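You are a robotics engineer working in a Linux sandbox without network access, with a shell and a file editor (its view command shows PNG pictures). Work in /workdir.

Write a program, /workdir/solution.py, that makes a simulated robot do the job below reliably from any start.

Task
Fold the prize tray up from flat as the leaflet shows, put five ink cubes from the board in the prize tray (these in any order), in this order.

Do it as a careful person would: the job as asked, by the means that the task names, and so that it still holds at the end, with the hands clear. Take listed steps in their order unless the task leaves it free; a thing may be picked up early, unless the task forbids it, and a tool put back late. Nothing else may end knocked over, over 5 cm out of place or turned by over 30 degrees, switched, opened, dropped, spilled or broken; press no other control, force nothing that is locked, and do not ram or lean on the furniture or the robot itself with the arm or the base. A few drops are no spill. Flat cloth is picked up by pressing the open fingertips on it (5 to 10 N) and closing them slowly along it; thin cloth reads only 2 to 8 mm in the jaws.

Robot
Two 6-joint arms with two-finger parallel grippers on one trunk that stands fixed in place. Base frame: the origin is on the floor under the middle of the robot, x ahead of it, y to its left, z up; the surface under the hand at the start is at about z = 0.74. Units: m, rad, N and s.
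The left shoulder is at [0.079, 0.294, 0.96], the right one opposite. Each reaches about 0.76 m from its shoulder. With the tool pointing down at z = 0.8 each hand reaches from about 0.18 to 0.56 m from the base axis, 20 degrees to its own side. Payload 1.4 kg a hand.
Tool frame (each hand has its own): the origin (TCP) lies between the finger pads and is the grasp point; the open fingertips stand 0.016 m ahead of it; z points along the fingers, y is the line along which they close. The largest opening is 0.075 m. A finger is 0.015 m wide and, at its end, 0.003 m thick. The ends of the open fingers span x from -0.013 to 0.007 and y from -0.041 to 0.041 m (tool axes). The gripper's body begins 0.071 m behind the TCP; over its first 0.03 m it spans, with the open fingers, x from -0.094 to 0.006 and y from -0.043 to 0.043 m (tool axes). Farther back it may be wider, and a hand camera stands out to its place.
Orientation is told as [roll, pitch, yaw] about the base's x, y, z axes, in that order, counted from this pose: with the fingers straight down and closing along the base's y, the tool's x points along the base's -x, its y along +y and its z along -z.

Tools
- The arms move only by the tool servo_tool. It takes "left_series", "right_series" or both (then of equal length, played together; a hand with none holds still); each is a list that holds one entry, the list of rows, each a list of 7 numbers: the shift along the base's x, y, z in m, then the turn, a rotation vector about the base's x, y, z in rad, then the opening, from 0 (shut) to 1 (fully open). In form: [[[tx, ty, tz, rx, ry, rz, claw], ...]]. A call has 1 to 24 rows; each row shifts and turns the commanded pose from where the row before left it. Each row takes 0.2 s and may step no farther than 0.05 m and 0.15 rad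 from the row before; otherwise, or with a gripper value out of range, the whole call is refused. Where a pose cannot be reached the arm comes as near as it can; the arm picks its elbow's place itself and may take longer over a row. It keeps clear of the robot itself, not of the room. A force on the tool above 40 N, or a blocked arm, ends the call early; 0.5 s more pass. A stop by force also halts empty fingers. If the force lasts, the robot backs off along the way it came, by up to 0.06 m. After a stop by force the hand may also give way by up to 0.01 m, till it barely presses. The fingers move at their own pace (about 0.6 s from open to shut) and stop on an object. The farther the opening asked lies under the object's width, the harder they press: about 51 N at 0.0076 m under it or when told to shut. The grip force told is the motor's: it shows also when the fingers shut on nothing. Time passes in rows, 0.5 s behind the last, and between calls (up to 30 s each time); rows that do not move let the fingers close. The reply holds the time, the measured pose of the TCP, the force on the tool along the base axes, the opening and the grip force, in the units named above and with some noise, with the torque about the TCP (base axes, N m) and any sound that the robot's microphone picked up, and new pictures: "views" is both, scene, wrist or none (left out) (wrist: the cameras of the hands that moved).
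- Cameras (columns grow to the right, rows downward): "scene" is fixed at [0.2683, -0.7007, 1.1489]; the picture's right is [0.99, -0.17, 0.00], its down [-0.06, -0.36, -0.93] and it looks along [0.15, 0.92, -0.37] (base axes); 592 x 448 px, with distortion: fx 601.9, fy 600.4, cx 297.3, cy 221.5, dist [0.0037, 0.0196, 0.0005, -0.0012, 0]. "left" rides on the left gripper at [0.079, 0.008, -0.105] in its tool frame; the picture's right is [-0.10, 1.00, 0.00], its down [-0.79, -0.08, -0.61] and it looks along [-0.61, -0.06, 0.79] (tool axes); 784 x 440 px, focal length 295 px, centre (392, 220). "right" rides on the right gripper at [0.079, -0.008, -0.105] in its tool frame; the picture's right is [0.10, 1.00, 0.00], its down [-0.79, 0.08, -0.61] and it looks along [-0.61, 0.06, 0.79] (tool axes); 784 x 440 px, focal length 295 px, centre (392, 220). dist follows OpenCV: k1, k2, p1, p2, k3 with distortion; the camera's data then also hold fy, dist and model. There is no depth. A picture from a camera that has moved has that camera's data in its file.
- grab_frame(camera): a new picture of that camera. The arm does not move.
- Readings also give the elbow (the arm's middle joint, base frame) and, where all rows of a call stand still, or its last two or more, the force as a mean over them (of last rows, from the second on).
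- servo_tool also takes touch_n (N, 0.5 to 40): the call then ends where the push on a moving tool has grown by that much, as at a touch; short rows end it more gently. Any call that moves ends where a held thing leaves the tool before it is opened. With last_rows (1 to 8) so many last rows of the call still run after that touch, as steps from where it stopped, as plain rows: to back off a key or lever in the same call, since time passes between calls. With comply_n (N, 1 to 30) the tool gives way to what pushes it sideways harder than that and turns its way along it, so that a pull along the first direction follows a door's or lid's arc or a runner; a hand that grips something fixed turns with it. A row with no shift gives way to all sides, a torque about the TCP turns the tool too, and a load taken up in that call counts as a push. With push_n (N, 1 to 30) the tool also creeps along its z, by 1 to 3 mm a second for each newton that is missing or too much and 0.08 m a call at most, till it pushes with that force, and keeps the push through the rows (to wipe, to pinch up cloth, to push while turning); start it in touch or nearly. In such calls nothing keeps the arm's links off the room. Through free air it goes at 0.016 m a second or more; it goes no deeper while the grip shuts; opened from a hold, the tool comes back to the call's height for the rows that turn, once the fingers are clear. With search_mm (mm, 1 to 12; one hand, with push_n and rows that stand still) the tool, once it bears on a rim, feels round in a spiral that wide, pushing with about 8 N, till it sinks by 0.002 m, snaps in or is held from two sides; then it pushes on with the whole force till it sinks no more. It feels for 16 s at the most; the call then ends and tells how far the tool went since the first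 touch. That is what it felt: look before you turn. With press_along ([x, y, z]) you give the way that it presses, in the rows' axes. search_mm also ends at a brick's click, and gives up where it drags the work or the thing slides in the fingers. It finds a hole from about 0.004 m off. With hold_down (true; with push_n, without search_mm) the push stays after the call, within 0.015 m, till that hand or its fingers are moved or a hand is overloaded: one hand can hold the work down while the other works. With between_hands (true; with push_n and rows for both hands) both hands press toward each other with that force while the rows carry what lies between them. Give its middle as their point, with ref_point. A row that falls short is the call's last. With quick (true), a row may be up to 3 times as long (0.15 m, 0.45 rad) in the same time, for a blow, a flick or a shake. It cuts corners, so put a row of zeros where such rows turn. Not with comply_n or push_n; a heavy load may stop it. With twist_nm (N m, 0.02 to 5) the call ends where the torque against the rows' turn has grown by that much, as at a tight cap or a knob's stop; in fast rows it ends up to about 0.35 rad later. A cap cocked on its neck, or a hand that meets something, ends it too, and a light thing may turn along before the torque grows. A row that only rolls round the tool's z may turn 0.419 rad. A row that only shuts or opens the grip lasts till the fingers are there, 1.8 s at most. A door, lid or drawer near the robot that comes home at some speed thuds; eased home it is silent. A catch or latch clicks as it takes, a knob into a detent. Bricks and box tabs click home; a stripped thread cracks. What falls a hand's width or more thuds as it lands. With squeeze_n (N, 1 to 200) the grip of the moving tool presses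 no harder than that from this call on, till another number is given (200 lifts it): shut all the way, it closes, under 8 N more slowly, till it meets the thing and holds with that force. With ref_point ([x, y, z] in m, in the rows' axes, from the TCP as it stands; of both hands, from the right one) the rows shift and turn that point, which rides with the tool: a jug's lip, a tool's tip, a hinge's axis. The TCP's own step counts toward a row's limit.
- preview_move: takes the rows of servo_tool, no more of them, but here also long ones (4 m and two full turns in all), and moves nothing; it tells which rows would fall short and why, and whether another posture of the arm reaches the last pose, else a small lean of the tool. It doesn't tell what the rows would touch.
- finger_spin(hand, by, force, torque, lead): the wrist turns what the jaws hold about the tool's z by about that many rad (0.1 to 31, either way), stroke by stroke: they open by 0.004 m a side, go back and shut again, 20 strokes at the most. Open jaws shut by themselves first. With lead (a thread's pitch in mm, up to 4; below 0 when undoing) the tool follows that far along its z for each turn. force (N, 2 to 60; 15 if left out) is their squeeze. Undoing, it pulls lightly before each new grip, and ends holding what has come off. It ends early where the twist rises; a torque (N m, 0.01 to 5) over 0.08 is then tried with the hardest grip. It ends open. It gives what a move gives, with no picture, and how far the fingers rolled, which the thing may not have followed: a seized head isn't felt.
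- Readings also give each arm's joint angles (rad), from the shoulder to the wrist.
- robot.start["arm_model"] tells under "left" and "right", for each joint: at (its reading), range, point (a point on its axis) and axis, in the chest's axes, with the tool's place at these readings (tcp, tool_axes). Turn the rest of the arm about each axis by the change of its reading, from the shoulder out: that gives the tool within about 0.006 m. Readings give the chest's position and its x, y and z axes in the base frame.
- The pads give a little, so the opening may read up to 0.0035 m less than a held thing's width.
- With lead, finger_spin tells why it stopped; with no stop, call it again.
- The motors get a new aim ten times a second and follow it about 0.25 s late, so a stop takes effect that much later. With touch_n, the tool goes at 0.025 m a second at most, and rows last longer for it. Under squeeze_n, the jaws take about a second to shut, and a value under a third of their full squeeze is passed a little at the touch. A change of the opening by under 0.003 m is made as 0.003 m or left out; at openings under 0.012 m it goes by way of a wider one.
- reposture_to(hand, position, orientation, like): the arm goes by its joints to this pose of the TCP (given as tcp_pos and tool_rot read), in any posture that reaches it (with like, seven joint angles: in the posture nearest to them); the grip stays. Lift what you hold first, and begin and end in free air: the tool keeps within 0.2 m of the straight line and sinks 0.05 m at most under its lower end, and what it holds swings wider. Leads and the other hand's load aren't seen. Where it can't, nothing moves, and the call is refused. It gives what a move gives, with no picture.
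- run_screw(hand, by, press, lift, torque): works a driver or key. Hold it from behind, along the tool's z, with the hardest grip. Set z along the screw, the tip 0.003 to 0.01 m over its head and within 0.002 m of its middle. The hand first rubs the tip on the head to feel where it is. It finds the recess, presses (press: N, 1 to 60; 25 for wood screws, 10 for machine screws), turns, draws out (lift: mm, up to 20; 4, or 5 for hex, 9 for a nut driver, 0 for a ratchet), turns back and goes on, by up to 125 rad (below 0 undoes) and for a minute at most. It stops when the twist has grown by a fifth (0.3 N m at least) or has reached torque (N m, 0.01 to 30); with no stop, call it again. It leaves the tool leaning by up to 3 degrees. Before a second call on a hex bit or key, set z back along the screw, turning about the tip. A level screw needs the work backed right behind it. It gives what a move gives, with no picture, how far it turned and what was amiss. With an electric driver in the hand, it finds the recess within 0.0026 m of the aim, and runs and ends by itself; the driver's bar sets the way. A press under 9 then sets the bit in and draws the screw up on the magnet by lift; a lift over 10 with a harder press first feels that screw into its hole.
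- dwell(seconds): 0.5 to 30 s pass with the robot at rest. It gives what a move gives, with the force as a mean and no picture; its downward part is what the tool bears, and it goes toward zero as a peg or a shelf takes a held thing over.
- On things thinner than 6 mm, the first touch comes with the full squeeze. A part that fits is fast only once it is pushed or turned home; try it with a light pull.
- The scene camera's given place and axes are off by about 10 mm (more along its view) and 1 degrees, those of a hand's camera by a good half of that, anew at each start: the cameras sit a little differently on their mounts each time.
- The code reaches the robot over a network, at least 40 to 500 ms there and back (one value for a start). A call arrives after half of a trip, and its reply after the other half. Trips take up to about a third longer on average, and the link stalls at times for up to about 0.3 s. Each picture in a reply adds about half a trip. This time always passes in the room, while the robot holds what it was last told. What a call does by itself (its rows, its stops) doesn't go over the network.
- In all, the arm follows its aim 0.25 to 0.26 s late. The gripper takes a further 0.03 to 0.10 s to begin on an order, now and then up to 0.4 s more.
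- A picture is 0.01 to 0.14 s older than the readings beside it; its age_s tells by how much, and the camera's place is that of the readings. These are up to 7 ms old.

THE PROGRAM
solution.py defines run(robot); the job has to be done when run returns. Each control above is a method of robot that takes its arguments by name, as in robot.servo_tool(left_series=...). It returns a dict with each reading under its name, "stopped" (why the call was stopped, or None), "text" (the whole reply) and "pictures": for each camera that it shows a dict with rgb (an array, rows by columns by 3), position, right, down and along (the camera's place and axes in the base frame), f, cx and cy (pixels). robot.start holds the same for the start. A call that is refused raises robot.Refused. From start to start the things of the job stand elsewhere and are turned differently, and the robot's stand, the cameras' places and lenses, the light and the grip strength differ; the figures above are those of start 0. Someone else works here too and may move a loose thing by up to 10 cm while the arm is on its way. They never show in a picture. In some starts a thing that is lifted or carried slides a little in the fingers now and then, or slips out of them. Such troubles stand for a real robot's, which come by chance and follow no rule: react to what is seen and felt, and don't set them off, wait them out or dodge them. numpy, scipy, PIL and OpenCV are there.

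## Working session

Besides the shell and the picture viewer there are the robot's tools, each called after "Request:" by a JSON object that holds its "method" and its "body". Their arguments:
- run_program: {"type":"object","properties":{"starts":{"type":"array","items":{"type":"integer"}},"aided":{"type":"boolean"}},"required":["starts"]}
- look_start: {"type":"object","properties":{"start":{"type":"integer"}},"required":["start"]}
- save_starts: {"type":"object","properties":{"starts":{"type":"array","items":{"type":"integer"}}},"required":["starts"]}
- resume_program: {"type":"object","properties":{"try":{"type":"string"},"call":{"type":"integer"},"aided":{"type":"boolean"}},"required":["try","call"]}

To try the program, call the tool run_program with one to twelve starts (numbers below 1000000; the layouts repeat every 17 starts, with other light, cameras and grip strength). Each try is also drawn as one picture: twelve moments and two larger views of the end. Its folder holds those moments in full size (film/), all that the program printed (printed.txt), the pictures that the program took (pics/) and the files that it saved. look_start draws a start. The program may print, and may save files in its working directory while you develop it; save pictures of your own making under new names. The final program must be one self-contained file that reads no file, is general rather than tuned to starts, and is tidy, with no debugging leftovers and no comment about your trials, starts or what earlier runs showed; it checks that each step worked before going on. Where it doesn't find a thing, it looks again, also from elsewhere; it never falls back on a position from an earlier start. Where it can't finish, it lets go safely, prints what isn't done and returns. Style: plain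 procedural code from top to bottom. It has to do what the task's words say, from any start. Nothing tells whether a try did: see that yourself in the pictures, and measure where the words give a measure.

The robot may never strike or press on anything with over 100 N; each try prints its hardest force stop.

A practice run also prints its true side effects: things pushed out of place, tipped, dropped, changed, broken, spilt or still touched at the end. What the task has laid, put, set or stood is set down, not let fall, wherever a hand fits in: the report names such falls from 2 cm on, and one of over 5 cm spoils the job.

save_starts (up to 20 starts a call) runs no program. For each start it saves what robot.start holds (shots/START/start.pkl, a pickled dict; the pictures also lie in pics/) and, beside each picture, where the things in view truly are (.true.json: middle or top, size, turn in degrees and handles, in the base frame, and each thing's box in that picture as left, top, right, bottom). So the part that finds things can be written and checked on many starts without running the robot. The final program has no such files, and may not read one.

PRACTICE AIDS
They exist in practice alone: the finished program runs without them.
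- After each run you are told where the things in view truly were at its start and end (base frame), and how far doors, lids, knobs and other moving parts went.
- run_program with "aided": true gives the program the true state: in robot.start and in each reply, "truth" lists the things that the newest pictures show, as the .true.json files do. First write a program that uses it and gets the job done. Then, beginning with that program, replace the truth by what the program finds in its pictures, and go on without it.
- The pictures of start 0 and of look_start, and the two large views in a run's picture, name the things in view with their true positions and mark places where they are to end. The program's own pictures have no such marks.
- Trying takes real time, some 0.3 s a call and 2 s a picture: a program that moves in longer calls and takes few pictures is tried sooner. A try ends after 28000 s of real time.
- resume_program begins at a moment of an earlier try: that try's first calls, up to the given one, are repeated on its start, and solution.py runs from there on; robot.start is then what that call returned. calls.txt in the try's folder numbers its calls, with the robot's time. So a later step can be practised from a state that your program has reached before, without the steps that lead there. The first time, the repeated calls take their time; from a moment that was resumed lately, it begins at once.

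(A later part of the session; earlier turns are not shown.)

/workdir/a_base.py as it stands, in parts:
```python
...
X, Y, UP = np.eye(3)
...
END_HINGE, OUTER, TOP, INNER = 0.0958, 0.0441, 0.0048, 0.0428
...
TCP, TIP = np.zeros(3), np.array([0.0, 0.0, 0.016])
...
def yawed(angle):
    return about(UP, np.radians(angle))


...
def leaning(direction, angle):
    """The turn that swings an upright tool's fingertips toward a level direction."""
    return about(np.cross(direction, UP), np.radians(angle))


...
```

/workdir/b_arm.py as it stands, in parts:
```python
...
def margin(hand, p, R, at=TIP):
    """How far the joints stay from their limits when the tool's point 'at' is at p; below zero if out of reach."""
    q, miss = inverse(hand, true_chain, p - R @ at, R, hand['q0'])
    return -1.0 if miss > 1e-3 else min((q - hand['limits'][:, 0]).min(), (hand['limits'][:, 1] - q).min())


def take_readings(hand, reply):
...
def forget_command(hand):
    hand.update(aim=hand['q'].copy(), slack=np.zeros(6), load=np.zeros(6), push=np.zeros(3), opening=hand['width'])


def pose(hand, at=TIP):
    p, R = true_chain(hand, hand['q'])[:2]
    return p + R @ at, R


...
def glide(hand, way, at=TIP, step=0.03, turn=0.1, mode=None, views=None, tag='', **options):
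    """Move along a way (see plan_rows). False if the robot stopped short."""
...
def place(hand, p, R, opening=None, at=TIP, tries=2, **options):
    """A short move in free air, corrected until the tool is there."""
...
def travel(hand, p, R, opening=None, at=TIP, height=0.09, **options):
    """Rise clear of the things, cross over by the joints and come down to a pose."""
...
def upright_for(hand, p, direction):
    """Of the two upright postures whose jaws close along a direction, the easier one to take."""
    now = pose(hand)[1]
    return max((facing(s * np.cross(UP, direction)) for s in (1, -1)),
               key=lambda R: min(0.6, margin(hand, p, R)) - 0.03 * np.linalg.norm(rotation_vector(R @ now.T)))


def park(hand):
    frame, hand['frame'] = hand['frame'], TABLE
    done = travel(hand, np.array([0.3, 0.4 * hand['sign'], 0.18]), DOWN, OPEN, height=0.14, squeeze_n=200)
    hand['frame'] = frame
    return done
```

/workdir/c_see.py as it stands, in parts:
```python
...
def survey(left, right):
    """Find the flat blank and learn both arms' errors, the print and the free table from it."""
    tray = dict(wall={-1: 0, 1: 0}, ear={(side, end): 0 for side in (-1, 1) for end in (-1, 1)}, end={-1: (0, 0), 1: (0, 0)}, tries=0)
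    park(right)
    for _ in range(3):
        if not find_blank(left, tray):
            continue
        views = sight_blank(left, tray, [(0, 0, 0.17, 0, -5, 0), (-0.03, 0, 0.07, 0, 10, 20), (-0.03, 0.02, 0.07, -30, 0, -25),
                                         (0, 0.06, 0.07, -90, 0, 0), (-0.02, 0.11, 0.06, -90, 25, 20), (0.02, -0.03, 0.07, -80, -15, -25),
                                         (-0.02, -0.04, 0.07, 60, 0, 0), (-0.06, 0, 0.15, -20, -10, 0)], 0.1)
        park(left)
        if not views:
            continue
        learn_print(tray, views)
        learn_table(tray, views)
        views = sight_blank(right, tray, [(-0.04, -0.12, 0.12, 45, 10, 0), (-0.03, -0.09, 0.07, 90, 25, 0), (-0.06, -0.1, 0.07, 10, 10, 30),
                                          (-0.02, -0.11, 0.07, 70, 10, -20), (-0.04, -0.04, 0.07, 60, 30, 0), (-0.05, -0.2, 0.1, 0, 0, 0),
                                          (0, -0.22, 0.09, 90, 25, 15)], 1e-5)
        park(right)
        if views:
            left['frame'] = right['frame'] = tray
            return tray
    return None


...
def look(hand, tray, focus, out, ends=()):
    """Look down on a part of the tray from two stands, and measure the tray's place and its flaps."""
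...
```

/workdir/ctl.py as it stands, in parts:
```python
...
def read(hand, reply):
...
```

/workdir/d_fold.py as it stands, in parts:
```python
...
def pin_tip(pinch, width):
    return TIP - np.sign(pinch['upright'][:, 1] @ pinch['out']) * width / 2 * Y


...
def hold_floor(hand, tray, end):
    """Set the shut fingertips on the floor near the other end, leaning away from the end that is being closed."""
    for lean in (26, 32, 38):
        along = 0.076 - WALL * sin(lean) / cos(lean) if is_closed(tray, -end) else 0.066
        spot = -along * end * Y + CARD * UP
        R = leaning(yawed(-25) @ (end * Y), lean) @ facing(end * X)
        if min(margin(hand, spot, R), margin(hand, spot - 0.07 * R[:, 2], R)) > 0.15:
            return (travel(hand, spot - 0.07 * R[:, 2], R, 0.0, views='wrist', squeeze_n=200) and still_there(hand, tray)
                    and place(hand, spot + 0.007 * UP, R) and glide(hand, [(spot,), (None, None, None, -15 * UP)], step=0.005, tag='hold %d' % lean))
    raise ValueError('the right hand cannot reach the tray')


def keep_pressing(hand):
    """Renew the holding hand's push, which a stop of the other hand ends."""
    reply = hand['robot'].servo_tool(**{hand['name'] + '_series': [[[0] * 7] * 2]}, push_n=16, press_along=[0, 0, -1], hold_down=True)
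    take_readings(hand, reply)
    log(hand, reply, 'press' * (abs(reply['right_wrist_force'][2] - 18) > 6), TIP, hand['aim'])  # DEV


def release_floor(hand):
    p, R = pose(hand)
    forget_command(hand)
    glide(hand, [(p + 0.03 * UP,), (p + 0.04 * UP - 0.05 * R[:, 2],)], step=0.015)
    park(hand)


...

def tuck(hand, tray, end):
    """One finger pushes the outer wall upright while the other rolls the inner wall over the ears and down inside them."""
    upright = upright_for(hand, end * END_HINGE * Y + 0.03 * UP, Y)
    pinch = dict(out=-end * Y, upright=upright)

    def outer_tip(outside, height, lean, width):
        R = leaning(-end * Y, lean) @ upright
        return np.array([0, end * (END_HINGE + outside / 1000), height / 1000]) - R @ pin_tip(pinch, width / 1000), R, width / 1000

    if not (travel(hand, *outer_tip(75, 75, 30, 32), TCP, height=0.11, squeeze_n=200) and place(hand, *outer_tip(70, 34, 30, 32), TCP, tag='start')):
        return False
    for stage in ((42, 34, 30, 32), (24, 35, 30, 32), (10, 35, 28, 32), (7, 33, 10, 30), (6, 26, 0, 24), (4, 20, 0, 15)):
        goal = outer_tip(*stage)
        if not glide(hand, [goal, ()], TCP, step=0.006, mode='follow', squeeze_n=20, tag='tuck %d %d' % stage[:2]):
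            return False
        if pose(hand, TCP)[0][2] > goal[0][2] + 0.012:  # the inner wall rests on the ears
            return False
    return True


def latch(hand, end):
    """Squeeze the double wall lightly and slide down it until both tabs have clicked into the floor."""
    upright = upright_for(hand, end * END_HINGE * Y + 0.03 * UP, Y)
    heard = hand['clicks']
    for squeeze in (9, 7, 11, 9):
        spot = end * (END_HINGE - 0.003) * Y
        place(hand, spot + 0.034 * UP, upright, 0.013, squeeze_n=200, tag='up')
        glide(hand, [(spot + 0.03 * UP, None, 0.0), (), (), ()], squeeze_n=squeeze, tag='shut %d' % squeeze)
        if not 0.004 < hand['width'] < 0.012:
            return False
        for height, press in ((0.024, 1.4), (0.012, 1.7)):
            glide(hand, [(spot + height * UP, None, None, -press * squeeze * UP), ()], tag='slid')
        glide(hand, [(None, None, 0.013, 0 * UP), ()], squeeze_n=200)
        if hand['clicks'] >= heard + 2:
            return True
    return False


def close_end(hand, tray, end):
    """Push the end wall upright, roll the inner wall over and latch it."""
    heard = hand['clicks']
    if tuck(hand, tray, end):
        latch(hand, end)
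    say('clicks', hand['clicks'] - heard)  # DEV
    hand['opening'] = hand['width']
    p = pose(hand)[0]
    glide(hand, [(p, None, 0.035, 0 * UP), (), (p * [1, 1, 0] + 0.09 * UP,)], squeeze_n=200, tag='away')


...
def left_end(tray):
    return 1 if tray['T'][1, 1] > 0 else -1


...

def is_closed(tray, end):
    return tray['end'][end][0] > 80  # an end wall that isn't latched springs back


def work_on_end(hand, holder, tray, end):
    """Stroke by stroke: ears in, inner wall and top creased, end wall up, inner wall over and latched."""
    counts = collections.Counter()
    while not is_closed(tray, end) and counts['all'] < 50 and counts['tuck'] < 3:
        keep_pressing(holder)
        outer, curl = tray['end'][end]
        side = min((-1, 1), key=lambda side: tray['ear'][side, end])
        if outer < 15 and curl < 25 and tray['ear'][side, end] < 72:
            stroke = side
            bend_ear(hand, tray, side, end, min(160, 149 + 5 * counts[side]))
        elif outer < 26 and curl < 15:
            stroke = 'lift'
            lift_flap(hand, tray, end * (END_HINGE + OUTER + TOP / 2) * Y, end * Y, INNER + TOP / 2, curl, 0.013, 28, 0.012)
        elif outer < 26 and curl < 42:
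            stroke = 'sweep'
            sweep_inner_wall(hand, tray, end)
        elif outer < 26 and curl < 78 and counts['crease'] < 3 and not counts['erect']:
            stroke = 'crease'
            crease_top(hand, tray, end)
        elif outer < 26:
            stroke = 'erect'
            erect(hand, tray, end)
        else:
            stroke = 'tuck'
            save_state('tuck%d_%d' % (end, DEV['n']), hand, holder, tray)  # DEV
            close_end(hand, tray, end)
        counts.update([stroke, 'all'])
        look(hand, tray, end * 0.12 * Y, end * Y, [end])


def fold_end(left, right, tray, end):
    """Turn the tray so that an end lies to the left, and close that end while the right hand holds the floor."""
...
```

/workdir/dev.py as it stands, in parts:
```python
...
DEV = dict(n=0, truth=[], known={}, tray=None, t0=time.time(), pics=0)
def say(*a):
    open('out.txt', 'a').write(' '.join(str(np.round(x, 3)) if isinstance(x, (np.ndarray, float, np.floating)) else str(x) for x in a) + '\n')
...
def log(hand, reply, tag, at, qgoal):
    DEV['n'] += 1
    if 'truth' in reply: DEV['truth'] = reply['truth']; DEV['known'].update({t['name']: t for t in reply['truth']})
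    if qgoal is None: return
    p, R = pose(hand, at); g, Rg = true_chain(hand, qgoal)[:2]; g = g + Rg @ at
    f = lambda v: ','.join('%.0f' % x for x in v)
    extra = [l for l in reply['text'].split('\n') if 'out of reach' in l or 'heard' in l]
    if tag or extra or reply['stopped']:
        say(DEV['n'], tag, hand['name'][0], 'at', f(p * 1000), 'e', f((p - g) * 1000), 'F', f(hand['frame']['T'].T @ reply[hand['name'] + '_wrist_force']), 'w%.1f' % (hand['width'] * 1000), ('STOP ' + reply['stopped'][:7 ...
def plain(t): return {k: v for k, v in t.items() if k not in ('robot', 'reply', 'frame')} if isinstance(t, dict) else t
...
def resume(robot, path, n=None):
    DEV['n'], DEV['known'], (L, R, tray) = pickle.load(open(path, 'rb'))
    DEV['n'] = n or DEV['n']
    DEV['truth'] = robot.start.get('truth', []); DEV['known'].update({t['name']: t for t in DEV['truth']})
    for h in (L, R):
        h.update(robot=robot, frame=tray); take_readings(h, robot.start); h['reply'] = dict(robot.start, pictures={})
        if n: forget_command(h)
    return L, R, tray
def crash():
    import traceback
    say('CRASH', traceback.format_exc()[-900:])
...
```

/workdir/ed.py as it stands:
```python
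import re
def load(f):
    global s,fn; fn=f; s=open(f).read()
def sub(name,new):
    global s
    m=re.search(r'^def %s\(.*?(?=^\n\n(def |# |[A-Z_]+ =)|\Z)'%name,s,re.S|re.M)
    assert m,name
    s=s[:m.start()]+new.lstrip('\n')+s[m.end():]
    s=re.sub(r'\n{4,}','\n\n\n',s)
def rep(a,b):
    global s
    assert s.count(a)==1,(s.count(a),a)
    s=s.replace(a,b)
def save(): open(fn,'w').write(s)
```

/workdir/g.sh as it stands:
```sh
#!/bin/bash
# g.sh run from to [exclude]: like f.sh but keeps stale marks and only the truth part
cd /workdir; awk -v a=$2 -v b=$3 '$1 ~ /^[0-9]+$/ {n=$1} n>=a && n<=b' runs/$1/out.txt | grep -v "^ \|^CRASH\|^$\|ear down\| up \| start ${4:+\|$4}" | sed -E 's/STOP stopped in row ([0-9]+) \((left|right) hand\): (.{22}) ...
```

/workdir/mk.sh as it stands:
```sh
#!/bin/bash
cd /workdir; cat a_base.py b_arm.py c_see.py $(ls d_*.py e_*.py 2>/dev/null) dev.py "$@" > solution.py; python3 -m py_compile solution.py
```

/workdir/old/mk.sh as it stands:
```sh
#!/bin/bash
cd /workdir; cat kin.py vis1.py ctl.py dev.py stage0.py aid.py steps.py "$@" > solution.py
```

```bash
cd /workdir
python3 - <<'EOF'
exec(open('ed.py').read())
load('d_fold.py')
sub('keep_pressing','''
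def keep_pressing(holder, reply):
    """Renew the holding hand's push if a stop of the other hand has ended it."""
    take_readings(holder, reply)
    if reply['right_wrist_force'][2] < 10:
        say('dropped', reply['right_wrist_force'])  # DEV
        forget_command(holder)
        glide(holder, [(None, None, None, -15 * UP)], tag='press')
''')
sub('release_floor','''
def release_floor(holder):
    glide(holder, [(None, None, None, 0 * UP), ()], tag='unloaded')
    for _ in range(4):
        p, R = pose(holder)
        if p[2] > 0.05:
            break
        glide(holder, [(p + 0.03 * UP - 0.02 * (p[2] > 0.015) * R[:, 2],), ()], step=0.015, mode='free', tag='released')
    park(holder)
''')
sub('tuck','''
def tuck(hand, tray, end):
    """One finger pushes the outer wall upright while the other rolls the inner wall over the ears and down inside them."""
    upright = upright_for(hand, end * END_HINGE * Y + 0.03 * UP, Y)
    pinch = dict(out=-end * Y, upright=upright)

    def outer_tip(outside, height, lean, width, press=0):
        R = leaning(-end * Y, lean) @ upright
        p = np.array([0, end * (END_HINGE + outside / 1000), height / 1000]) - R @ pin_tip(pinch, width / 1000)
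        return p, R, width / 1000, -press * UP

    lean = next((lean for lean in (38, 34) if all(margin(hand, *outer_tip(*spot, lean, 34)[:2], TCP) > 0.08 for spot in ((70, 34), (4, 39)))), 30)
    if not (travel(hand, *outer_tip(70, 75, 30, 34)[:3], TCP, height=0.11, squeeze_n=200) and place(hand, *outer_tip(70, 34, lean, 34)[:3], TCP, tag='start')):
        return False
    for stage in ((42, 34, lean, 34), (24, 37, lean, 34), (11, 39, lean, 34), (4, 39, lean, 33), (4, 38, 20, 26, 2.5),
                  (4, 35, 5, 20), (3, 26, 0, 14), (2, 14, 0, 11)):
        goal = outer_tip(*stage)
        if not glide(hand, [goal, ()], TCP, step=0.006, mode='follow', squeeze_n=20, tag='tuck %d %d %d' % stage[:3]):
            return False
        if pose(hand, TCP)[0][2] > goal[0][2] + 0.012:  # the inner wall rests on the ears
            return False
    return True
''')
sub('latch','''
def latch(hand, end):
    """Squeeze the double wall at its foot, which brings the tabs over their slots, then slide down it to drive them in."""
    upright = upright_for(hand, end * END_HINGE * Y + 0.03 * UP, Y)
    spot, heard = end * (END_HINGE - 0.003) * Y, hand['clicks']
    glide(hand, [(None, None, 0.0), (), ()], squeeze_n=14, tag='low')
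    for squeeze in (10, 15):
        if hand['clicks'] >= heard + 2:
            break
        glide(hand, [(None, None, 0.013, 0 * UP), ()], squeeze_n=200)
        place(hand, spot + 0.034 * UP, upright, 0.013, tag='up')
        glide(hand, [(spot + 0.03 * UP, None, 0.0), (), (), ()], squeeze_n=squeeze, tag='shut %d' % squeeze)
        if not 0.004 < hand['width'] < 0.012:
            break
        for height, press in ((0.024, 1.4), (0.013, 1.5)):
            glide(hand, [(spot + height * UP, None, None, -press * squeeze * UP), ()], tag='slid')


def press_top(hand, end, inset):
    """Press on the top of an end wall whose tabs stand in their slots but have not clicked."""
    spot = end * (END_HINGE - inset) * Y + (OUTER + 0.003) * UP
    R = max((yawed(yaw) @ upright_for(hand, spot, Y) for yaw in (-50, 50)), key=lambda R: margin(hand, spot, R))
    if travel(hand, spot + 0.03 * UP, R, 0.0, squeeze_n=200) and place(hand, spot + 0.006 * UP, R):
        glide(hand, [(spot,), (None, None, None, -22 * UP), ()], step=0.005, tag='top pressed')
    glide(hand, [(None, None, None, 0 * UP), (spot + 0.04 * UP,)])
''')
sub('close_end','''
def close_end(hand, tray, end):
    """Push the end wall upright, roll the inner wall over and latch it."""
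    if tuck(hand, tray, end):
        latch(hand, end)
    hand['opening'] = hand['width']
    p = pose(hand)[0]
    glide(hand, [(p, None, 0.035, 0 * UP), (), (p * [1, 1, 0] + 0.1 * UP,)], squeeze_n=200, tag='away')
''')
sub('is_closed','''
def is_closed(tray, end):
    return tray['clicks'][end] >= 2
''')
rep('''    while not is_closed(tray, end) and counts['all'] < 50 and counts['tuck'] < 3:
        keep_pressing(holder)
        outer, curl = tray['end'][end]
''','''    while not is_closed(tray, end) and counts['all'] < 50 and counts['tuck'] < 5 and counts['press'] < 4:
        keep_pressing(holder, hand['reply'])
        heard, (outer, curl) = hand['clicks'], tray['end'][end]
''')
rep('''        else:
            stroke = 'tuck'
''','''        elif outer > 80:
            stroke = 'press'
            press_top(hand, end, (0.005, 0.008, 0.002, 0.011)[counts[stroke]])
        else:
            stroke = 'tuck'
''')
rep('''        counts.update([stroke, 'all'])
        look(hand, tray, end * 0.12 * Y, end * Y, [end])
''','''        counts.update([stroke, 'all'])
        tray['clicks'][end] += hand['clicks'] - heard
        look(hand, tray, end * 0.12 * Y, end * Y, [end])
    keep_pressing(holder, hand['reply'])
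''')
save()
load('c_see.py')
rep("end={-1: (0, 0), 1: (0, 0)}, tries=0)","end={-1: (0, 0), 1: (0, 0)},\n                clicks={-1: 0, 1: 0}, tries=0)")
save()
load('dev.py')
rep("""'w%.1f' % (hand['width'] * 1000),""","""'w%.1f' % (hand['width'] * 1000), 'H%.0f' % reply['right_wrist_force'][2] if hand['name'] == 'left' else '',""")
rep("    for h in (L, R):\n","    tray.setdefault('clicks', {-1: 0, 1: 0})\n    for h in (L, R):\n")
save()
EOF
cat > x5.py <<'EOF'
def run(robot):
    import glob
    try:
        t = robot.start['time']
        for run_, name in (('057_start14', 'tuck1_378'), ('057_start11', 'tuck1_427'), ('057_start3', 'tuck1_383'), ('057_start6', 'tuck1_441'), ('057_start1', 'tuck1_373'), ('057_start15', 'tuck-1_1042')):
            L, R, tray = resume(robot, '/workdir/runs/%s/%s.pkl' % (run_, name))
            q = pickle.load(open('/workdir/runs/%s/%s.pkl' % (run_, name), 'rb'))[2][0]['q']
            if np.abs(q - L['q']).max() < 0.004: break
        else: return say('no match', t)
        say(run_, name)
        end = left_end(tray)
        work_on_end(L, R, tray, end)
        release_floor(R)
        look(L, tray, 0 * X, Y)
    except Exception: crash()
EOF
./mk.sh x5.py; sed -n '376,380p' runs/057_start14/calls.txt; head -3 runs/057_start14/calls.txt
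```

```text
376 714.2 s servo_tool
377 716.0 s servo_tool
378 717.3 s servo_tool
379 719.1 s servo_tool
380 720.1 s servo_tool
1 2.3 s servo_tool
2 4.7 s servo_tool
3 6.6 s servo_tool
```

Request:
{"method": "resume_program", "body": {"try": "057_start14", "call": 378, "aided": true}}

```text
start 14: the program ran to its end; ended at 831 s after 73 calls; force stops 5, the hardest at 40 N; side effects: none; picture: runs/058_start14/film.png
truly, at the start (base frame, m): prize tray middle [0.51, 0.075, 0.741], turned -82.0 degrees; ink cube middle [0.506, -0.315, 0.76], turned 86.0 degrees; prize tray inside top [0.513, 0.075, 0.742], turned -82.0 degrees; ink cube middle [0.586, -0.315, 0.76], turned 93.0 degrees; ink cube middle [0.506, -0.237, 0.76], turned 92.0 degrees; ink cube middle [0.586, -0.237, 0.76], turned 85.0 degrees; ink cube middle [0.426, -0.276, 0.76], turned 94.0 degrees; prize tray front wall middle [0.425, 0.063, 0.741], turned to 0.0 degrees (shut 90.0, open 0.0); prize tray right front ear middle [0.443, -0.057, 0.741], turned to 0.0 degrees (shut 90.0, open 0.0); prize tray left front ear middle [0.409, 0.183, 0.741], turned to 0.0 degrees (shut 90.0, open 0.0); prize tray right outer wall middle [0.526, -0.042, 0.741], turned to 0.0 degrees (shut 90.0, open 0.0); prize tray right wall top middle [0.529, -0.066, 0.741], turned to 0.0 degrees (shut 90.0, open 0.0); folded yellow t-shirt middle [0.5, -0.765, 0.771], turned -89.0 degrees; prize tray right inner wall middle [0.533, -0.09, 0.741], turned to 0.0 degrees (shut 90.0, open 0.0); prize tray left outer wall middle [0.493, 0.192, 0.741], turned to 0.0 degrees (shut 90.0, open 0.0); folded yellow t-shirt middle [0.51, -0.761, 0.75], turned -91.0 degrees
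truly, at the end (base frame, m): prize tray middle [0.494, 0.109, 0.741], turned -92.0 degrees; ink cube middle [0.506, -0.315, 0.76], turned 86.0 degrees; prize tray inside top [0.498, 0.109, 0.742], turned -92.0 degrees; ink cube middle [0.586, -0.315, 0.76], turned 93.0 degrees; ink cube middle [0.506, -0.237, 0.76], turned 92.0 degrees; ink cube middle [0.586, -0.237, 0.76], turned 85.0 degrees; ink cube middle [0.426, -0.276, 0.76], turned 94.0 degrees; prize tray front wall middle [0.427, 0.111, 0.763], turned to 79.2 degrees (shut 90.0, open 0.0); prize tray left inner wall middle [0.497, 0.212, 0.788], turned to 61.1 degrees (shut 90.0, open 0.0); prize tray back wall middle [0.56, 0.107, 0.763], turned to 83.8 degrees (shut 90.0, open 0.0); prize tray left front ear middle [0.456, 0.208, 0.766], turned to 79.4 degrees (shut 90.0, open 0.0); prize tray left wall top middle [0.498, 0.232, 0.777], turned to 47.0 degrees (shut 90.0, open 0.0); prize tray left back ear middle [0.535, 0.205, 0.764], turned to 82.7 degrees (shut 90.0, open 0.0); prize tray right front ear middle [0.424, -0.01, 0.761], turned to -0.5 degrees (shut 90.0, open 0.0); prize tray left outer wall middle [0.497, 0.219, 0.758], turned to 50.5 degrees (shut 90.0, open 0.0); prize tray right outer wall middle [0.491, -0.009, 0.741], turned to 0.3 degrees (shut 90.0, open 0.0)
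truly, parts that move: prize tray front wall turns from 90 (shut) to 0 (open) degrees: 0 at the start, 0 to 139.5 on the way, 79.2 at the end; prize tray right front ear turns from 90 (shut) to 0 (open) degrees: 0 at the start, -4.3 to 0.3 on the way, -0.5 at the end; prize tray left front ear turns from 90 (shut) to 0 (open) degrees: 0 at the start, -4.3 to 154.8 on the way, 79.4 at the end; prize tray right outer wall turns from 90 (shut) to 0 (open) degrees: 0 at the start, 0 to 0.7 on the way, 0.3 at the end; prize tray right wall top turns from 90 (shut) to 0 (open) degrees: 0 at the start, -0.1 to 0 on the way, -0.1 at the end; prize tray right inner wall turns from 90 (shut) to 0 (open) degrees: 0 at the start, 0 to 0 on the way, -0 at the end; prize tray left outer wall turns from 90 (shut) to 0 (open) degrees: 0 at the start, -0.2 to 92.2 on the way, 50.5 at the end; prize tray left wall top turns from 90 (shut) to 0 (open) degrees: 0 at the start, -0.1 to 73.8 on the way, 47 at the end
```

```bash
cd /workdir; cut -c1-260 runs/058_start14/out.txt | sed -E 's/\(([0-9-]+)\)/\1?/g; s/ rbe:-9\??//; s/\| [0-9]+,[0-9-]+,[0-9-]+/|/' | head -50
```

```text
057_start14 tuck1_378
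STATE tuck1_378 call 378 real 553 cpu 1
380 start l at -2,161,58 e -2,-2,1 F -9,-3,1 w33.8 H18  | bw:79? fw:77? lbe:74 lfe:79 liw:31 low:36 lwt:35 
381 start l at -1,162,53 e -1,-0,-4 F 7,1,-1 w33.8 H18  | bw:79? fw:77? lbe:74 lfe:79 liw:31 low:36 lwt:35 
382 tuck 42 34 38 l at 1,137,58 e 1,3,1 F 6,3,-1 w33.8 H18  | bw:79? fw:77? lbe:75 lfe:79 liw:40 low:43 lwt:48 
383 tuck 24 37 38 l at 0,120,60 e 0,3,0 F 7,3,1 w33.8 H18  | bw:79? fw:77? lbe:78 lfe:79 liw:44 low:51 lwt:53 
384 tuck 11 39 38 l at 1,104,69 e 1,0,7 F 11,4,0 w33.8 H18  | bw:79? fw:77? lbe:85 lfe:85 liw:41 low:74 lwt:50 
385 tuck 4 39 38 l at 0,94,69 e 0,-3,8 F 2,2,6 w33.8 H18  | bw:79? fw:77? lbe:91 lfe:98 liw:39 low:88 lwt:45 
386 tuck 4 38 20 l at 1,89,57 e 1,-4,-1 F 1,1,4 w27.7 H17  | bw:79? fw:77? lbe:98 lfe:99 liw:62 low:92 lwt:34 
387 tuck 4 35 5 l at 0,90,55 e 0,-1,3 F -7,0,6 w19.8 H18  | bw:79? fw:77? lbe:91 lfe:91 liw:88 low:90 lwt:34 
388 tuck 3 26 0 l at 1,91,53 e 1,-1,11 F 0,0,11 w14.8 H17  | bw:79? fw:77? lbe:89 lfe:89 liw:102 low:89 lwt:33 
389 tuck 2 14 0 l at 1,94,50 e 1,2,20 F 3,-0,18 w11.8 H17  | bw:79? fw:77? lbe:90 lfe:90 liw:110 low:89 lwt:40 
390 away l at 0,92,96 e -0,-2,-4 F -3,-0,-3 w35.0 H19  | bw:79? fw:77? lbe:81 lfe:80 liw:57 low:49 lwt:47 
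392 == 494,108,-92 bw:83 fw:79 lbe:81? lfe:80? liw:57 low:49? lwt:47  SEEN w 82 85 [-1: e 0 -9 o 0 c 0] [+1: e 129 117 o 50 c 100]
STATE tuck1_392 call 392 real 576 cpu 1
394 start l at -0,160,60 e 0,-2,3 F -9,-3,2 w33.8 H18  | bw:83? fw:79? lbe:81 lfe:79 liw:57 low:49 lwt:47 
395 start l at 0,162,56 e 0,0,-1 F 1,1,0 w33.8 H18  | bw:83? fw:79? lbe:81 lfe:79 liw:57 low:49 lwt:47 
396 tuck 42 34 38 l at -2,134,55 e -2,0,-2 F 6,3,-1 w33.8 H19  | bw:83? fw:79? lbe:81 lfe:79 liw:57 low:49 lwt:47 
397 tuck 24 37 38 l at -0,118,60 e -0,2,-0 F 5,2,-1 w33.8 H18  | bw:83? fw:79? lbe:82 lfe:80 liw:57 low:53 lwt:47 
398 tuck 11 39 38 l at -0,106,66 e -0,3,4 F 6,4,-0 w33.8 H18  | bw:83? fw:79? lbe:86 lfe:85 liw:55 low:72 lwt:45 
399 tuck 4 39 38 l at -0,94,68 e -0,-3,6 F 2,2,4 w33.4 H18  | bw:83? fw:79? lbe:89 lfe:92 liw:54 low:88 lwt:42 
400 tuck 4 38 20 l at 0,93,64 e 0,0,6 F -6,2,5 w27.4 H18  | bw:83? fw:79? lbe:88 lfe:88 liw:54 low:84 lwt:41 
401 tuck 4 35 5 l at -0,90,60 e -0,-1,8 F -7,3,10 w20.1 H18  | bw:83? fw:79? lbe:89 lfe:98 liw:65 low:87 lwt:40 
402 tuck 3 26 0 l at -0,92,58 e -0,1,16 F -7,2,15 w14.1 H18  | bw:83? fw:79? lbe:89 lfe:89 liw:72 low:86 lwt:48 
403 away l at -1,93,96 e -1,0,-4 F -2,0,-3 w35.0 H18  | bw:83? fw:79 lbe:89? lfe:80 liw:57 low:50 lwt:47 
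405 == 494,108,-92 bw:83 fw:79 lbe:89? lfe:80? liw:57 low:50? lwt:47  SEEN w 82 84 [-1: e 0 -9 o 0 c 0] [+1: e 129 17 o 50 c 100]
STATE tuck1_405 call 405 real 597 cpu 2
407 start l at 2,161,59 e 2,-1,2 F -4,-2,2 w34.6 H18  | bw:83? fw:79? lbe:82 lfe:79 liw:57 low:50 lwt:47 
408 start l at -2,161,55 e -2,-1,-2 F -6,-2,2 w34.6 H19  | bw:83? fw:79? lbe:82 lfe:79 liw:57 low:50 lwt:47 
409 tuck 42 34 38 l at -1,135,54 e -1,1,-3 F 5,1,-2 w34.6 H19  | bw:83? fw:79? lbe:82 lfe:79 liw:57 low:50 lwt:47 
410 tuck 24 37 38 l at 0,117,61 e 0,1,0 F 6,2,-0 w34.6 H18  | bw:83? fw:79? lbe:82 lfe:80 liw:57 low:54 lwt:47 
411 tuck 11 39 38 l at 0,105,67 e 0,2,4 F 6,3,1 w34.2 H18  | bw:83? fw:79? lbe:86 lfe:85 liw:55 low:72 lwt:45 
412 tuck 4 39 38 l at 0,95,68 e 0,-2,7 F -9,-0,3 w34.2 H17  | bw:83? fw:79? lbe:89 lfe:92 liw:54 low:86 lwt:42 
413 tuck 4 38 20 l at 1,90,64 e 1,-3,6 F -1,1,5 w25.8 H18  | bw:83? fw:79? lbe:91 lfe:93 liw:53 low:90 lwt:40 
414 tuck 4 35 5 l at 1,91,60 e 1,-0,8 F -6,1,9 w19.8 H18  | bw:83? fw:79? lbe:89 lfe:89 liw:66 low:87 lwt:39 
415 tuck 3 26 0 l at 1,91,58 e 1,-1,16 F -4,1,15 w14.8 H17  | bw:83? fw:79? lbe:89 lfe:89 liw:82 low:88 lwt:36 
416 away l at -2,91,97 e -3,-1,-3 F -8,2,-2 w34.6 H18  | bw:83? fw:79 lbe:89? lfe:80 liw:57 low:50 lwt:47 
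418 == 494,109,-92 bw:83 fw:79 lbe:89? lfe:80? liw:57 low:50? lwt:47  SEEN w 82 85 [-1: e 0 -9 o 0 c 0] [+1: e 129 121 o 50 c 104]
STATE tuck1_418 call 418 real 622 cpu 3
420 start l at -1,161,58 e -1,-1,0 F 0,-0,2 w33.4 H18  | bw:83? fw:79? lbe:82 lfe:79 liw:57 low:50 lwt:47 
421 start l at 0,163,56 e 0,1,-1 F -7,-3,1 w33.4 H18  | bw:83? fw:79? lbe:82 lfe:79 liw:57 low:50 lwt:47 
422 tuck 42 34 38 l at -1,134,54 e -1,-1,-3 F 7,2,-1 w33.4 H17  | bw:83? fw:79? lbe:82 lfe:79 liw:57 low:50 lwt:47 
423 tuck 24 37 38 l at -1,117,60 e -1,1,0 F 6,2,-1 w33.8 H18  | bw:83? fw:79? lbe:82 lfe:80 liw:57 low:54 lwt:47 
424 tuck 11 39 38 l at -0,106,66 e -0,3,4 F 6,3,1 w33.4 H17  | bw:83? fw:79? lbe:86 lfe:84 liw:55 low:70 lwt:45 
425 tuck 4 39 38 l at -1,93,68 e -1,-3,6 F 5,3,4 w33.4 H17  | bw:83? fw:79? lbe:90 lfe:94 liw:53 low:89 lwt:41 
426 tuck 4 38 20 l at -0,95,63 e -0,2,6 F 3,2,6 w26.2 H18  | bw:83? fw:79? lbe:88 lfe:87 liw:53 low:81 lwt:40 
427 tuck 4 35 5 l at -0,89,60 e -0,-2,8 F -7,2,10 w19.8 H18  | bw:83? fw:79? lbe:89 lfe:98 liw:65 low:88 lwt:39 
428 tuck 3 26 0 l at -0,93,58 e -0,1,16 F -7,1,16 w15.6 H18  | bw:83? fw:79? lbe:88 lfe:88 liw:73 low:85 lwt:45 
429 away l at -1,93,97 e -1,0,-3 F -4,1,-1 w34.6 H19  | bw:83? fw:79 lbe:88? lfe:80 liw:57 low:50 lwt:47 
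431 == 494,109,-92 bw:83 fw:79 lbe:88? lfe:80? liw:57 low:50? lwt:47  SEEN w 82 85 [-1: e 0 -9 o 0 c 0] [+1: e 129 121 o 52 c 98]
```

```bash
cd /workdir; python3 - <<'EOF'
exec(open('ed.py').read())
load('d_fold.py')
rep("for spot in ((70, 34), (4, 39))","for spot in ((70, 28), (4, 37))")
rep("outer_tip(70, 34, lean, 34)","outer_tip(70, 28, lean, 34)")
rep('''((42, 34, lean, 34), (24, 37, lean, 34), (11, 39, lean, 34), (4, 39, lean, 33), (4, 38, 20, 26, 2.5),
                  (4, 35, 5, 20), (3, 26, 0, 14), (2, 14, 0, 11)):''','''((42, 28, lean, 34), (24, 29.5, lean, 34), (13.5, 34.5, lean, 34), (5, 36.5, lean, 34), (5, 36, 19, 31, 2),
                  (4, 33, 0, 25), (4, 27, 0, 19), (3, 22, 0, 13), (2, 14, 0, 11)):''')
save()
EOF
./mk.sh x5.py; cat > h.sh <<'EOF'
#!/bin/bash
# h.sh [from] [to] [exclude]: newest run(s), compact, stale marked
cd /workdir; b=$(ls runs | sort | tail -1); awk -v a=${1:-0} -v b=${2:-99999} '$1 ~ /^[0-9]+$/ {n=$1} n>=a && n<=b' runs/${R:-$b}/out.txt | grep -v "ear down\| up \| start \|^$ ${3:+\|$3}" | sed -E 's/STOP stopped in row ([0-9]+) \((left|right) hand\): (.{22}).*\|/STOP\1 \3 |/; s/ l at [0-9,-]+ / /; s/\(([0-9-]+)\)/\1?/g; s/ ([lr])be:(89|90)\?? [lr]fe:(89|90)\?? [lr]iw:9[0-9]\?? [lr]ow:(89|90)\?? [lr]wt:8[3-9]\??/ \1OK/; s/ H(1[5-9]|2[0-2]) / /; s/\| [0-9]+,[0-9-]+,[0-9-]+/|/; s/ [a-z]+:-[0-9]+\??//g; s/ [bf]w:[0-9]+\?//g; s/  +/ /g' | cut -c1-${W:-150}
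EOF
chmod +x h.sh
```

```text
(no output)
```

Request:
{"method": "resume_program", "body": {"try": "057_start14", "call": 378, "aided": true}}

```text
start 14: the program ran to its end; ended at 830 s after 71 calls; force stops 1, the hardest at 40 N; side effects: none; picture: runs/059_start14/film.png
truly, at the start (base frame, m): prize tray middle [0.51, 0.075, 0.741], turned -82.0 degrees; ink cube middle [0.506, -0.315, 0.76], turned 86.0 degrees; prize tray inside top [0.513, 0.075, 0.742], turned -82.0 degrees; ink cube middle [0.586, -0.315, 0.76], turned 93.0 degrees; ink cube middle [0.506, -0.237, 0.76], turned 92.0 degrees; ink cube middle [0.586, -0.237, 0.76], turned 85.0 degrees; ink cube middle [0.426, -0.276, 0.76], turned 94.0 degrees; prize tray front wall middle [0.425, 0.063, 0.741], turned to 0.0 degrees (shut 90.0, open 0.0); prize tray right front ear middle [0.443, -0.057, 0.741], turned to 0.0 degrees (shut 90.0, open 0.0); prize tray left front ear middle [0.409, 0.183, 0.741], turned to 0.0 degrees (shut 90.0, open 0.0); prize tray right outer wall middle [0.526, -0.042, 0.741], turned to 0.0 degrees (shut 90.0, open 0.0); prize tray right wall top middle [0.529, -0.066, 0.741], turned to 0.0 degrees (shut 90.0, open 0.0); folded yellow t-shirt middle [0.5, -0.765, 0.771], turned -89.0 degrees; prize tray right inner wall middle [0.533, -0.09, 0.741], turned to 0.0 degrees (shut 90.0, open 0.0); prize tray left outer wall middle [0.493, 0.192, 0.741], turned to 0.0 degrees (shut 90.0, open 0.0); folded yellow t-shirt middle [0.51, -0.761, 0.75], turned -91.0 degrees
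truly, at the end (base frame, m): prize tray middle [0.494, 0.109, 0.741], turned -92.0 degrees; ink cube middle [0.506, -0.315, 0.76], turned 86.0 degrees; prize tray inside top [0.498, 0.109, 0.742], turned -92.0 degrees; ink cube middle [0.586, -0.315, 0.76], turned 93.0 degrees; ink cube middle [0.506, -0.237, 0.76], turned 92.0 degrees; ink cube middle [0.586, -0.237, 0.76], turned 85.0 degrees; ink cube middle [0.426, -0.276, 0.76], turned 94.0 degrees; prize tray front wall middle [0.429, 0.111, 0.763], turned to 86.9 degrees (shut 90.0, open 0.0); prize tray left wall top middle [0.497, 0.203, 0.785], turned to 90.0 degrees (shut 90.0, open 0.0); prize tray back wall middle [0.559, 0.107, 0.763], turned to 87.1 degrees (shut 90.0, open 0.0); prize tray left front ear middle [0.46, 0.204, 0.763], turned to 89.5 degrees (shut 90.0, open 0.0); prize tray left inner wall middle [0.497, 0.2, 0.763], turned to 89.0 degrees (shut 90.0, open 0.0); prize tray left outer wall middle [0.497, 0.205, 0.763], turned to 89.3 degrees (shut 90.0, open 0.0); prize tray right front ear middle [0.426, -0.01, 0.762], turned to -0.5 degrees (shut 90.0, open 0.0); prize tray left back ear middle [0.533, 0.202, 0.763], turned to 89.5 degrees (shut 90.0, open 0.0); prize tray right outer wall middle [0.491, -0.009, 0.741], turned to 0.3 degrees (shut 90.0, open 0.0)
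truly, parts that move: prize tray front wall turns from 90 (shut) to 0 (open) degrees: 0 at the start, 0 to 86.9 on the way, 86.9 at the end; prize tray right front ear turns from 90 (shut) to 0 (open) degrees: 0 at the start, -0.6 to 0 on the way, -0.5 at the end; prize tray left front ear turns from 90 (shut) to 0 (open) degrees: 0 at the start, 0 to 102.8 on the way, 89.5 at the end; prize tray right outer wall turns from 90 (shut) to 0 (open) degrees: 0 at the start, 0 to 0.4 on the way, 0.3 at the end; prize tray right wall top turns from 90 (shut) to 0 (open) degrees: 0 at the start, -0.1 to 0 on the way, -0.1 at the end; prize tray right inner wall turns from 90 (shut) to 0 (open) degrees: 0 at the start, 0 to 0 on the way, -0 at the end; prize tray left outer wall turns from 90 (shut) to 0 (open) degrees: 0 at the start, 0 to 91.8 on the way, 89.3 at the end; prize tray right back ear turns from 90 (shut) to 0 (open) degrees: -9.3 at the start, -9.3 to -9.3 on the way, -9.3 at the end
```

```bash
cd /workdir; ./h.sh | head -60
```

```text
057_start14 tuck1_378
STATE tuck1_378 call 378 real 0 cpu 0
382 tuck 42 28 38 e -1,3,-2 F 3,3,-0 w33.8 | lbe:78 lfe:79 liw:42 low:51 lwt:55 
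383 tuck 24 29 38 e -1,1,1 F -5,1,1 w33.8 | lbe:86 lfe:91 liw:44 low:68 lwt:56 
384 tuck 13 34 38 e 0,-0,-1 F 5,3,-1 w33.8 | lbe:84 lfe:86 liw:45 low:68 lwt:53 
385 tuck 5 36 38 e -0,2,-1 F 5,2,-0 w33.8 | lbe:86 lfe:86 liw:42 low:78 lwt:47 
386 tuck 5 36 19 e -0,-5,1 F 2,1,0 w30.8 | lbe:96 lfe:103 liw:53 low:92 lwt:42 
387 tuck 4 33 0 e -0,-4,10 F -10,1,4 w26.6 | lbe:97 lfe:101 liw:74 low:92 lwt:29 
388 tuck 4 27 0 e -0,3,-13 F 1,-1,2 w19.0 | lbe:89 lfe:89 liw:80 low:89 lwt:83 
389 tuck 3 22 0 e -1,1,-9 F -1,1,-0 w11.8 STOP3 the held thing left th | lbe:90 lfe:90 liw:93 low:90 lwt:77 
390 away e 2,-3,-1 F 9,-2,-1 w35.0 | fw:79 lbe:90? lfe:80 liw:47 low:90? lwt:47 
392 == 494,108,-92 bw:84 fw:79 lbe:90? lfe:80? liw:47 low:90? lwt:47 SEEN w 82 87 [-1: e 0 -9 o 0 c 0] [+1: e 93 96 o 50 c 92]
396 top pressed e -2,-1,-3 F 1,0,23 w0.0 | lbe:86 lfe:89 liw:69 low:41 lwt:54 
399 == 494,109,-92 bw:85 fw:79 lbe:82? lfe:80? liw:47 low:42? lwt:47 SEEN w 82 88 [-1: e 0 -9 o 0 c 0] [+1: e 87 86 o 44 c 90]
STATE tuck1_399 call 399 real 37 cpu 2
403 tuck 42 28 38 e -1,1,-2 F 7,3,-1 w34.2 | lbe:83 lfe:79 liw:48 low:51 lwt:52 
404 tuck 24 29 38 e 0,0,-0 F 6,2,-1 w34.2 | lbe:86 lfe:91 liw:49 low:71 lwt:53 
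405 tuck 13 34 38 e 0,-1,-2 F 5,1,-1 w34.6 | lbe:86 lfe:84 liw:49 low:69 lwt:51 
406 tuck 5 36 38 e -0,2,-2 F 1,2,-2 w34.6 | lbe:88 lfe:86 liw:47 low:78 lwt:47 
407 tuck 5 36 19 e 0,-2,2 F -1,1,0 w31.5 | lbe:89 lfe:98 liw:54 low:88 lwt:44 
408 tuck 4 33 0 e 0,-3,10 F -5,2,4 w25.5 | lbe:93 lfe:99 liw:70 low:91 lwt:36 
409 tuck 4 27 0 e -4,3,-13 F -4,-1,2 w18.6 | lbe:89 lfe:89 liw:84 low:88 lwt:80 
410 tuck 3 22 0 e -3,1,-7 F 6,-1,-2 w12.9 | lbe:89 lfe:89 liw:88 low:89 lwt:82 
411 tuck 2 14 0 e -4,-0,1 F -1,-0,-0 w11.8 STOP2 the held thing left th | lbe:90 lfe:90 liw:93 low:90 lwt:78 
412 away e -1,-0,-3 F 4,1,-2 w35.0 | fw:79 lbe:90? lfe:80 liw:50 low:50 lwt:47 
414 == 494,109,-92 bw:84 fw:79 lbe:90? lfe:80? liw:50 low:50? lwt:47 SEEN w 82 85 [-1: e 0 -9 o 0 c 0] [+1: e 129 98 o 50 c 98]
STATE tuck1_414 call 414 real 60 cpu 2
418 tuck 42 28 38 e -1,0,-0 F 6,2,-1 w33.8 | lbe:83 lfe:80 liw:50 low:52 lwt:48 
419 tuck 24 29 38 e -1,1,0 F 6,2,-0 w33.8 | lbe:86 lfe:90 liw:51 low:70 lwt:51 
420 tuck 13 34 38 e 1,-0,-2 F 6,2,-1 w33.8 | lbe:86 lfe:86 liw:51 low:69 lwt:50 
421 tuck 5 36 38 e 0,2,-2 F 4,2,-2 w33.8 | lbe:88 lfe:86 liw:50 low:78 lwt:46 
422 tuck 5 36 19 e -0,-3,2 F -1,1,-1 w30.8 | lbe:89 lfe:100 liw:54 low:89 lwt:43 
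423 tuck 4 33 0 e 0,-4,10 F -2,0,5 w25.5 | lbe:99 lfe:101 liw:76 low:92 lwt:29 
424 tuck 4 27 0 e -1,2,-8 F -2,-0,2 w18.6 | lbe:89 lfe:89 liw:84 low:88 lwt:75 
425 tuck 3 22 0 e -1,2,-2 F -1,0,1 w12.2 | lbe:90 lfe:90 liw:90 low:89 lwt:79 
426 tuck 2 14 0 e -1,-1,4 F 9,-0,5 w11.0 | lbe:90 lfe:91 liw:94 low:90 lwt:77 
427 low e -2,-0,4 F 5,-0,5 w8.0 | lbe:91 lfe:91 liw:104 low:91 lwt:72 
431 shut 10 e -1,3,0 F -0,0,0 w6.1 | lbe:90 lfe:90 liw:108 low:90 lwt:72 
432 slid e -1,4,4 F 3,-1,14 w6.1 | lbe:90 lfe:90 liw:106 low:90 lwt:75 
433 slid e -2,4,14 F -1,-0,19 w6.5 | lbe:90 lfe:90 liw:104 low:90 lwt:76 
437 shut 15 e 2,2,7 F 4,-1,3 w6.1 | lbe:90 lfe:90 liw:111 low:90 lwt:69 
438 slid e 1,3,8 F -2,0,22 w6.5 heard: click, click | lOK 
439 slid e -1,4,12 F 2,-1,25 w6.1 | lbe:90 lfe:90 liw:89 low:90 lwt:92 
440 away e -7,2,-97 F 0,0,3 w13.3 H2 STOP3 the force on the tool | lbe:90 lfe:90 liw:89 low:89 lwt:91 
442 == 494,109,-91 bw:87 fw:87 lbe:90? lfe:90? liw:89 low:89? lwt:90 SEEN w 85 90 [-1: e 0 -9 o 0 c 0] [+1: e 131 85 o 88 c 190]
dropped [-2.2, -2.7, 1.3]
443 press r at 1,-62,1 e -0,-2,-5 F 1,0,18 w0.0 | bw:87 fw:87 lbe:90? lfe:90? liw:89 low:89? lwt:90 
444 unloaded r at 2,-60,6 e 0,0,0 F 3,1,1 w0.0 | bw:87 fw:87 lbe:90? lfe:90? liw:89 low:89? lwt:90 
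445 released r at -2,-63,28 e -4,-3,-8 F -2,-2,-2 w0.0 | bw:87 fw:87 lbe:90? lfe:90? liw:89 low:89? lwt:90 
446 released r at -7,-70,74 e -1,1,-2 F 2,1,-2 w0.0 | fw:87 lbe:90? lfe:90 liw:89 low:89 lwt:90 
449 == 494,109,-92 bw:87 fw:87 lbe:90 lfe:90 liw:89 low:89 lwt:90 
```

```bash
cd /workdir; python3 - <<'EOF'
exec(open('ed.py').read())
load('d_fold.py')
rep('''(5, 36.5, lean, 34), (5, 36, 19, 31, 2),
                  (4, 33, 0, 25), (4, 27, 0, 19), (3, 22, 0, 13), (2, 14, 0, 11)):
        goal = outer_tip(*stage)
        if not glide(hand, [goal, ()], TCP, step=0.006, mode='follow', squeeze_n=20, tag='tuck %d %d %d' % stage[:3]):
            return False
        if pose(hand, TCP)[0][2] > goal[0][2] + 0.012:  # the inner wall rests on the ears
            return False
''','''(5, 36.5, lean, 34), (6, 36, 19, 30, 2),
                  (5, 33, 0, 24), (4, 28, 0, 19), (3, 18, 0, 13)):
        goal = outer_tip(*stage)
        glide(hand, [goal, ()], TCP, step=0.006, mode='follow', squeeze_n=20, tag='tuck %d %d %d' % stage[:3])
        if 'force' in (hand['reply']['stopped'] or '') or pose(hand, TCP)[0][2] > goal[0][2] + 0.016:  # the inner wall rests on the ears
            return False
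''')
sub('latch','''
def latch(hand, end):
    """Squeeze the double wall at its foot, which brings the tabs over their slots, then slide down it to drive them in."""
    upright = upright_for(hand, end * END_HINGE * Y + 0.03 * UP, Y)
    spot, heard = end * (END_HINGE - 0.003) * Y, hand['clicks']
    glide(hand, [(None, None, 0.0), (), ()], squeeze_n=14, tag='low')
    for squeeze in (14, 17):
        if hand['clicks'] >= heard + 2:
            break
        let_go(hand, 0.013)
        place(hand, spot + 0.034 * UP, upright, 0.013, tag='up')
        glide(hand, [(spot + 0.03 * UP, None, 0.0), (), (), ()], squeeze_n=squeeze, tag='shut %d' % squeeze)
        if not 0.004 < hand['width'] < 0.012:
            break
        for height, press in ((0.024, 1.4), (0.015, 1.4)):
            if hand['clicks'] < heard + 2:
                glide(hand, [(spot + height * UP, None, None, -press * squeeze * UP), ()], tag='slid')


def let_go(hand, opening):
    """Take the load off where the hand has got to, then open the jaws."""
    glide(hand, [(*pose(hand), None, 0 * UP), ()])
    glide(hand, [(None, None, opening), (), ()], squeeze_n=200)
''')
sub('close_end','''
def close_end(hand, tray, end):
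    """Push the end wall upright, roll the inner wall over and latch it."""
    if tuck(hand, tray, end):
        latch(hand, end)
    let_go(hand, 0.035)
    glide(hand, [(pose(hand)[0] * [1, 1, 0] + 0.1 * UP,)], mode='free', tag='away')
''')
save()
EOF
grep -h -A1 "swept l" runs/057_start{3,6,14,11}/out.txt | grep -v "^--" | grep -v ear | sed -E 's/\| [0-9]+,[0-9-]+,[0-9-]+/|/; s/ [lr][bf]e:\(?[0-9-]+\)?//g; s/ [bf]w:\(?[0-9-]+\)?//g;s/ SEEN.*//' | cut -c1-120 | head -36
```

```text
325 swept l at -0,144,35 e -0,3,-1 F 2,4,1 w0.0  | riw:63 row:15 rwt:15 
328 == 342,155,85 riw:(29) row:(15) 
335 swept l at 1,142,34 e 1,1,-1 F 3,3,-1 w0.0  | riw:70 row:15 rwt:15 
338 == 342,155,85 riw:(34) row:(15) rwt:(3) 
345 swept l at 3,139,37 e 3,-2,1 F 4,4,-1 w0.0  | riw:77 row:15 rwt:14 
348 == 343,156,85 riw:(38) row:(15) rwt:(3) 
355 swept l at 1,139,36 e 1,-1,0 F 3,5,-2 w0.0  | riw:79 row:14 rwt:13 
358 == 343,156,85 riw:(40) row:(14) rwt:(3) 
557 swept l at -1,-139,36 e -1,1,1 F -4,-4,-1 w0.0  | liw:78 low:13 lwt:14 riw:94 row:89 rwt:84 
560 == 372,139,-89 liw:(38) low:(13) riw:94 row:89 rwt:84 
565 swept l at -1,-136,37 e -1,4,1 F -4,-3,-1 w0.0  | liw:88 low:12 lwt:11 riw:94 row:89 rwt:84 
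568 == 372,140,-89 liw:(43) low:(12) riw:94 row:89 rwt:84 
372 swept l at 3,144,37 e 3,4,1 F 3,5,0 w0.0  | liw:62 low:13 lwt:14 
375 == 389,278,-89 liw:(29) low:(13) 
382 swept l at 2,142,33 e 2,2,-3 F 3,5,-0 w0.0  | liw:71 low:13 lwt:13 
385 == 389,279,-89 liw:(34) low:(13) 
390 swept l at 3,141,34 e 3,0,-1 F 3,5,-1 w0.0  | liw:76 low:12 lwt:12 
393 == 389,279,-89 liw:(37) low:(12) 
400 swept l at 3,138,36 e 3,-2,0 F 5,5,-1 w0.0  | liw:84 low:11 lwt:11 
403 == 389,279,-89 liw:(41) low:(11) 
641 swept l at -1,-140,39 e -1,1,3 F -4,-3,-1 w0.0  | liw:84 low:89 lwt:95 riw:81 row:7 rwt:13 
644 == 395,189,90 liw:84 low:89 lwt:95 riw:(40) row:(7) 
650 swept l at -3,-137,36 e -3,3,0 F -3,-4,-1 w0.0  | liw:84 low:89 lwt:95 riw:88 row:8 rwt:11 
653 == 395,189,90 liw:84 low:89 lwt:95 riw:(44) row:(8) 
322 swept l at 1,145,30 e 1,5,-6 F 6,5,-2 w0.0  | liw:53 low:14 lwt:14 
325 == 492,107,-92 liw:(24) low:(14) 
330 swept l at 1,141,35 e 1,1,-1 F 6,4,-0 w0.0  | liw:69 low:14 lwt:14 
333 == 493,107,-92 liw:(32) low:(14) 
340 swept l at 1,136,37 e 1,-4,2 F 6,4,-1 w0.0  | liw:82 low:14 lwt:12 
343 == 493,107,-92 liw:(40) low:(14) 
349 swept l at -2,136,35 e -2,-4,-0 F 2,3,-0 w0.0  | liw:86 low:13 lwt:11 
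352 == 493,107,-92 liw:(43) low:(13) 
413 swept l at 4,146,37 e 4,6,1 F 3,5,-1 w0.0  | riw:49 row:21 rwt:13 
416 == 340,306,89 riw:(22) row:(21) 
423 swept l at 3,144,37 e 3,4,1 F 3,5,-1 w0.0  | riw:36 row:30 rwt:8 
426 == 340,306,89 riw:(22) row:(30) 
```

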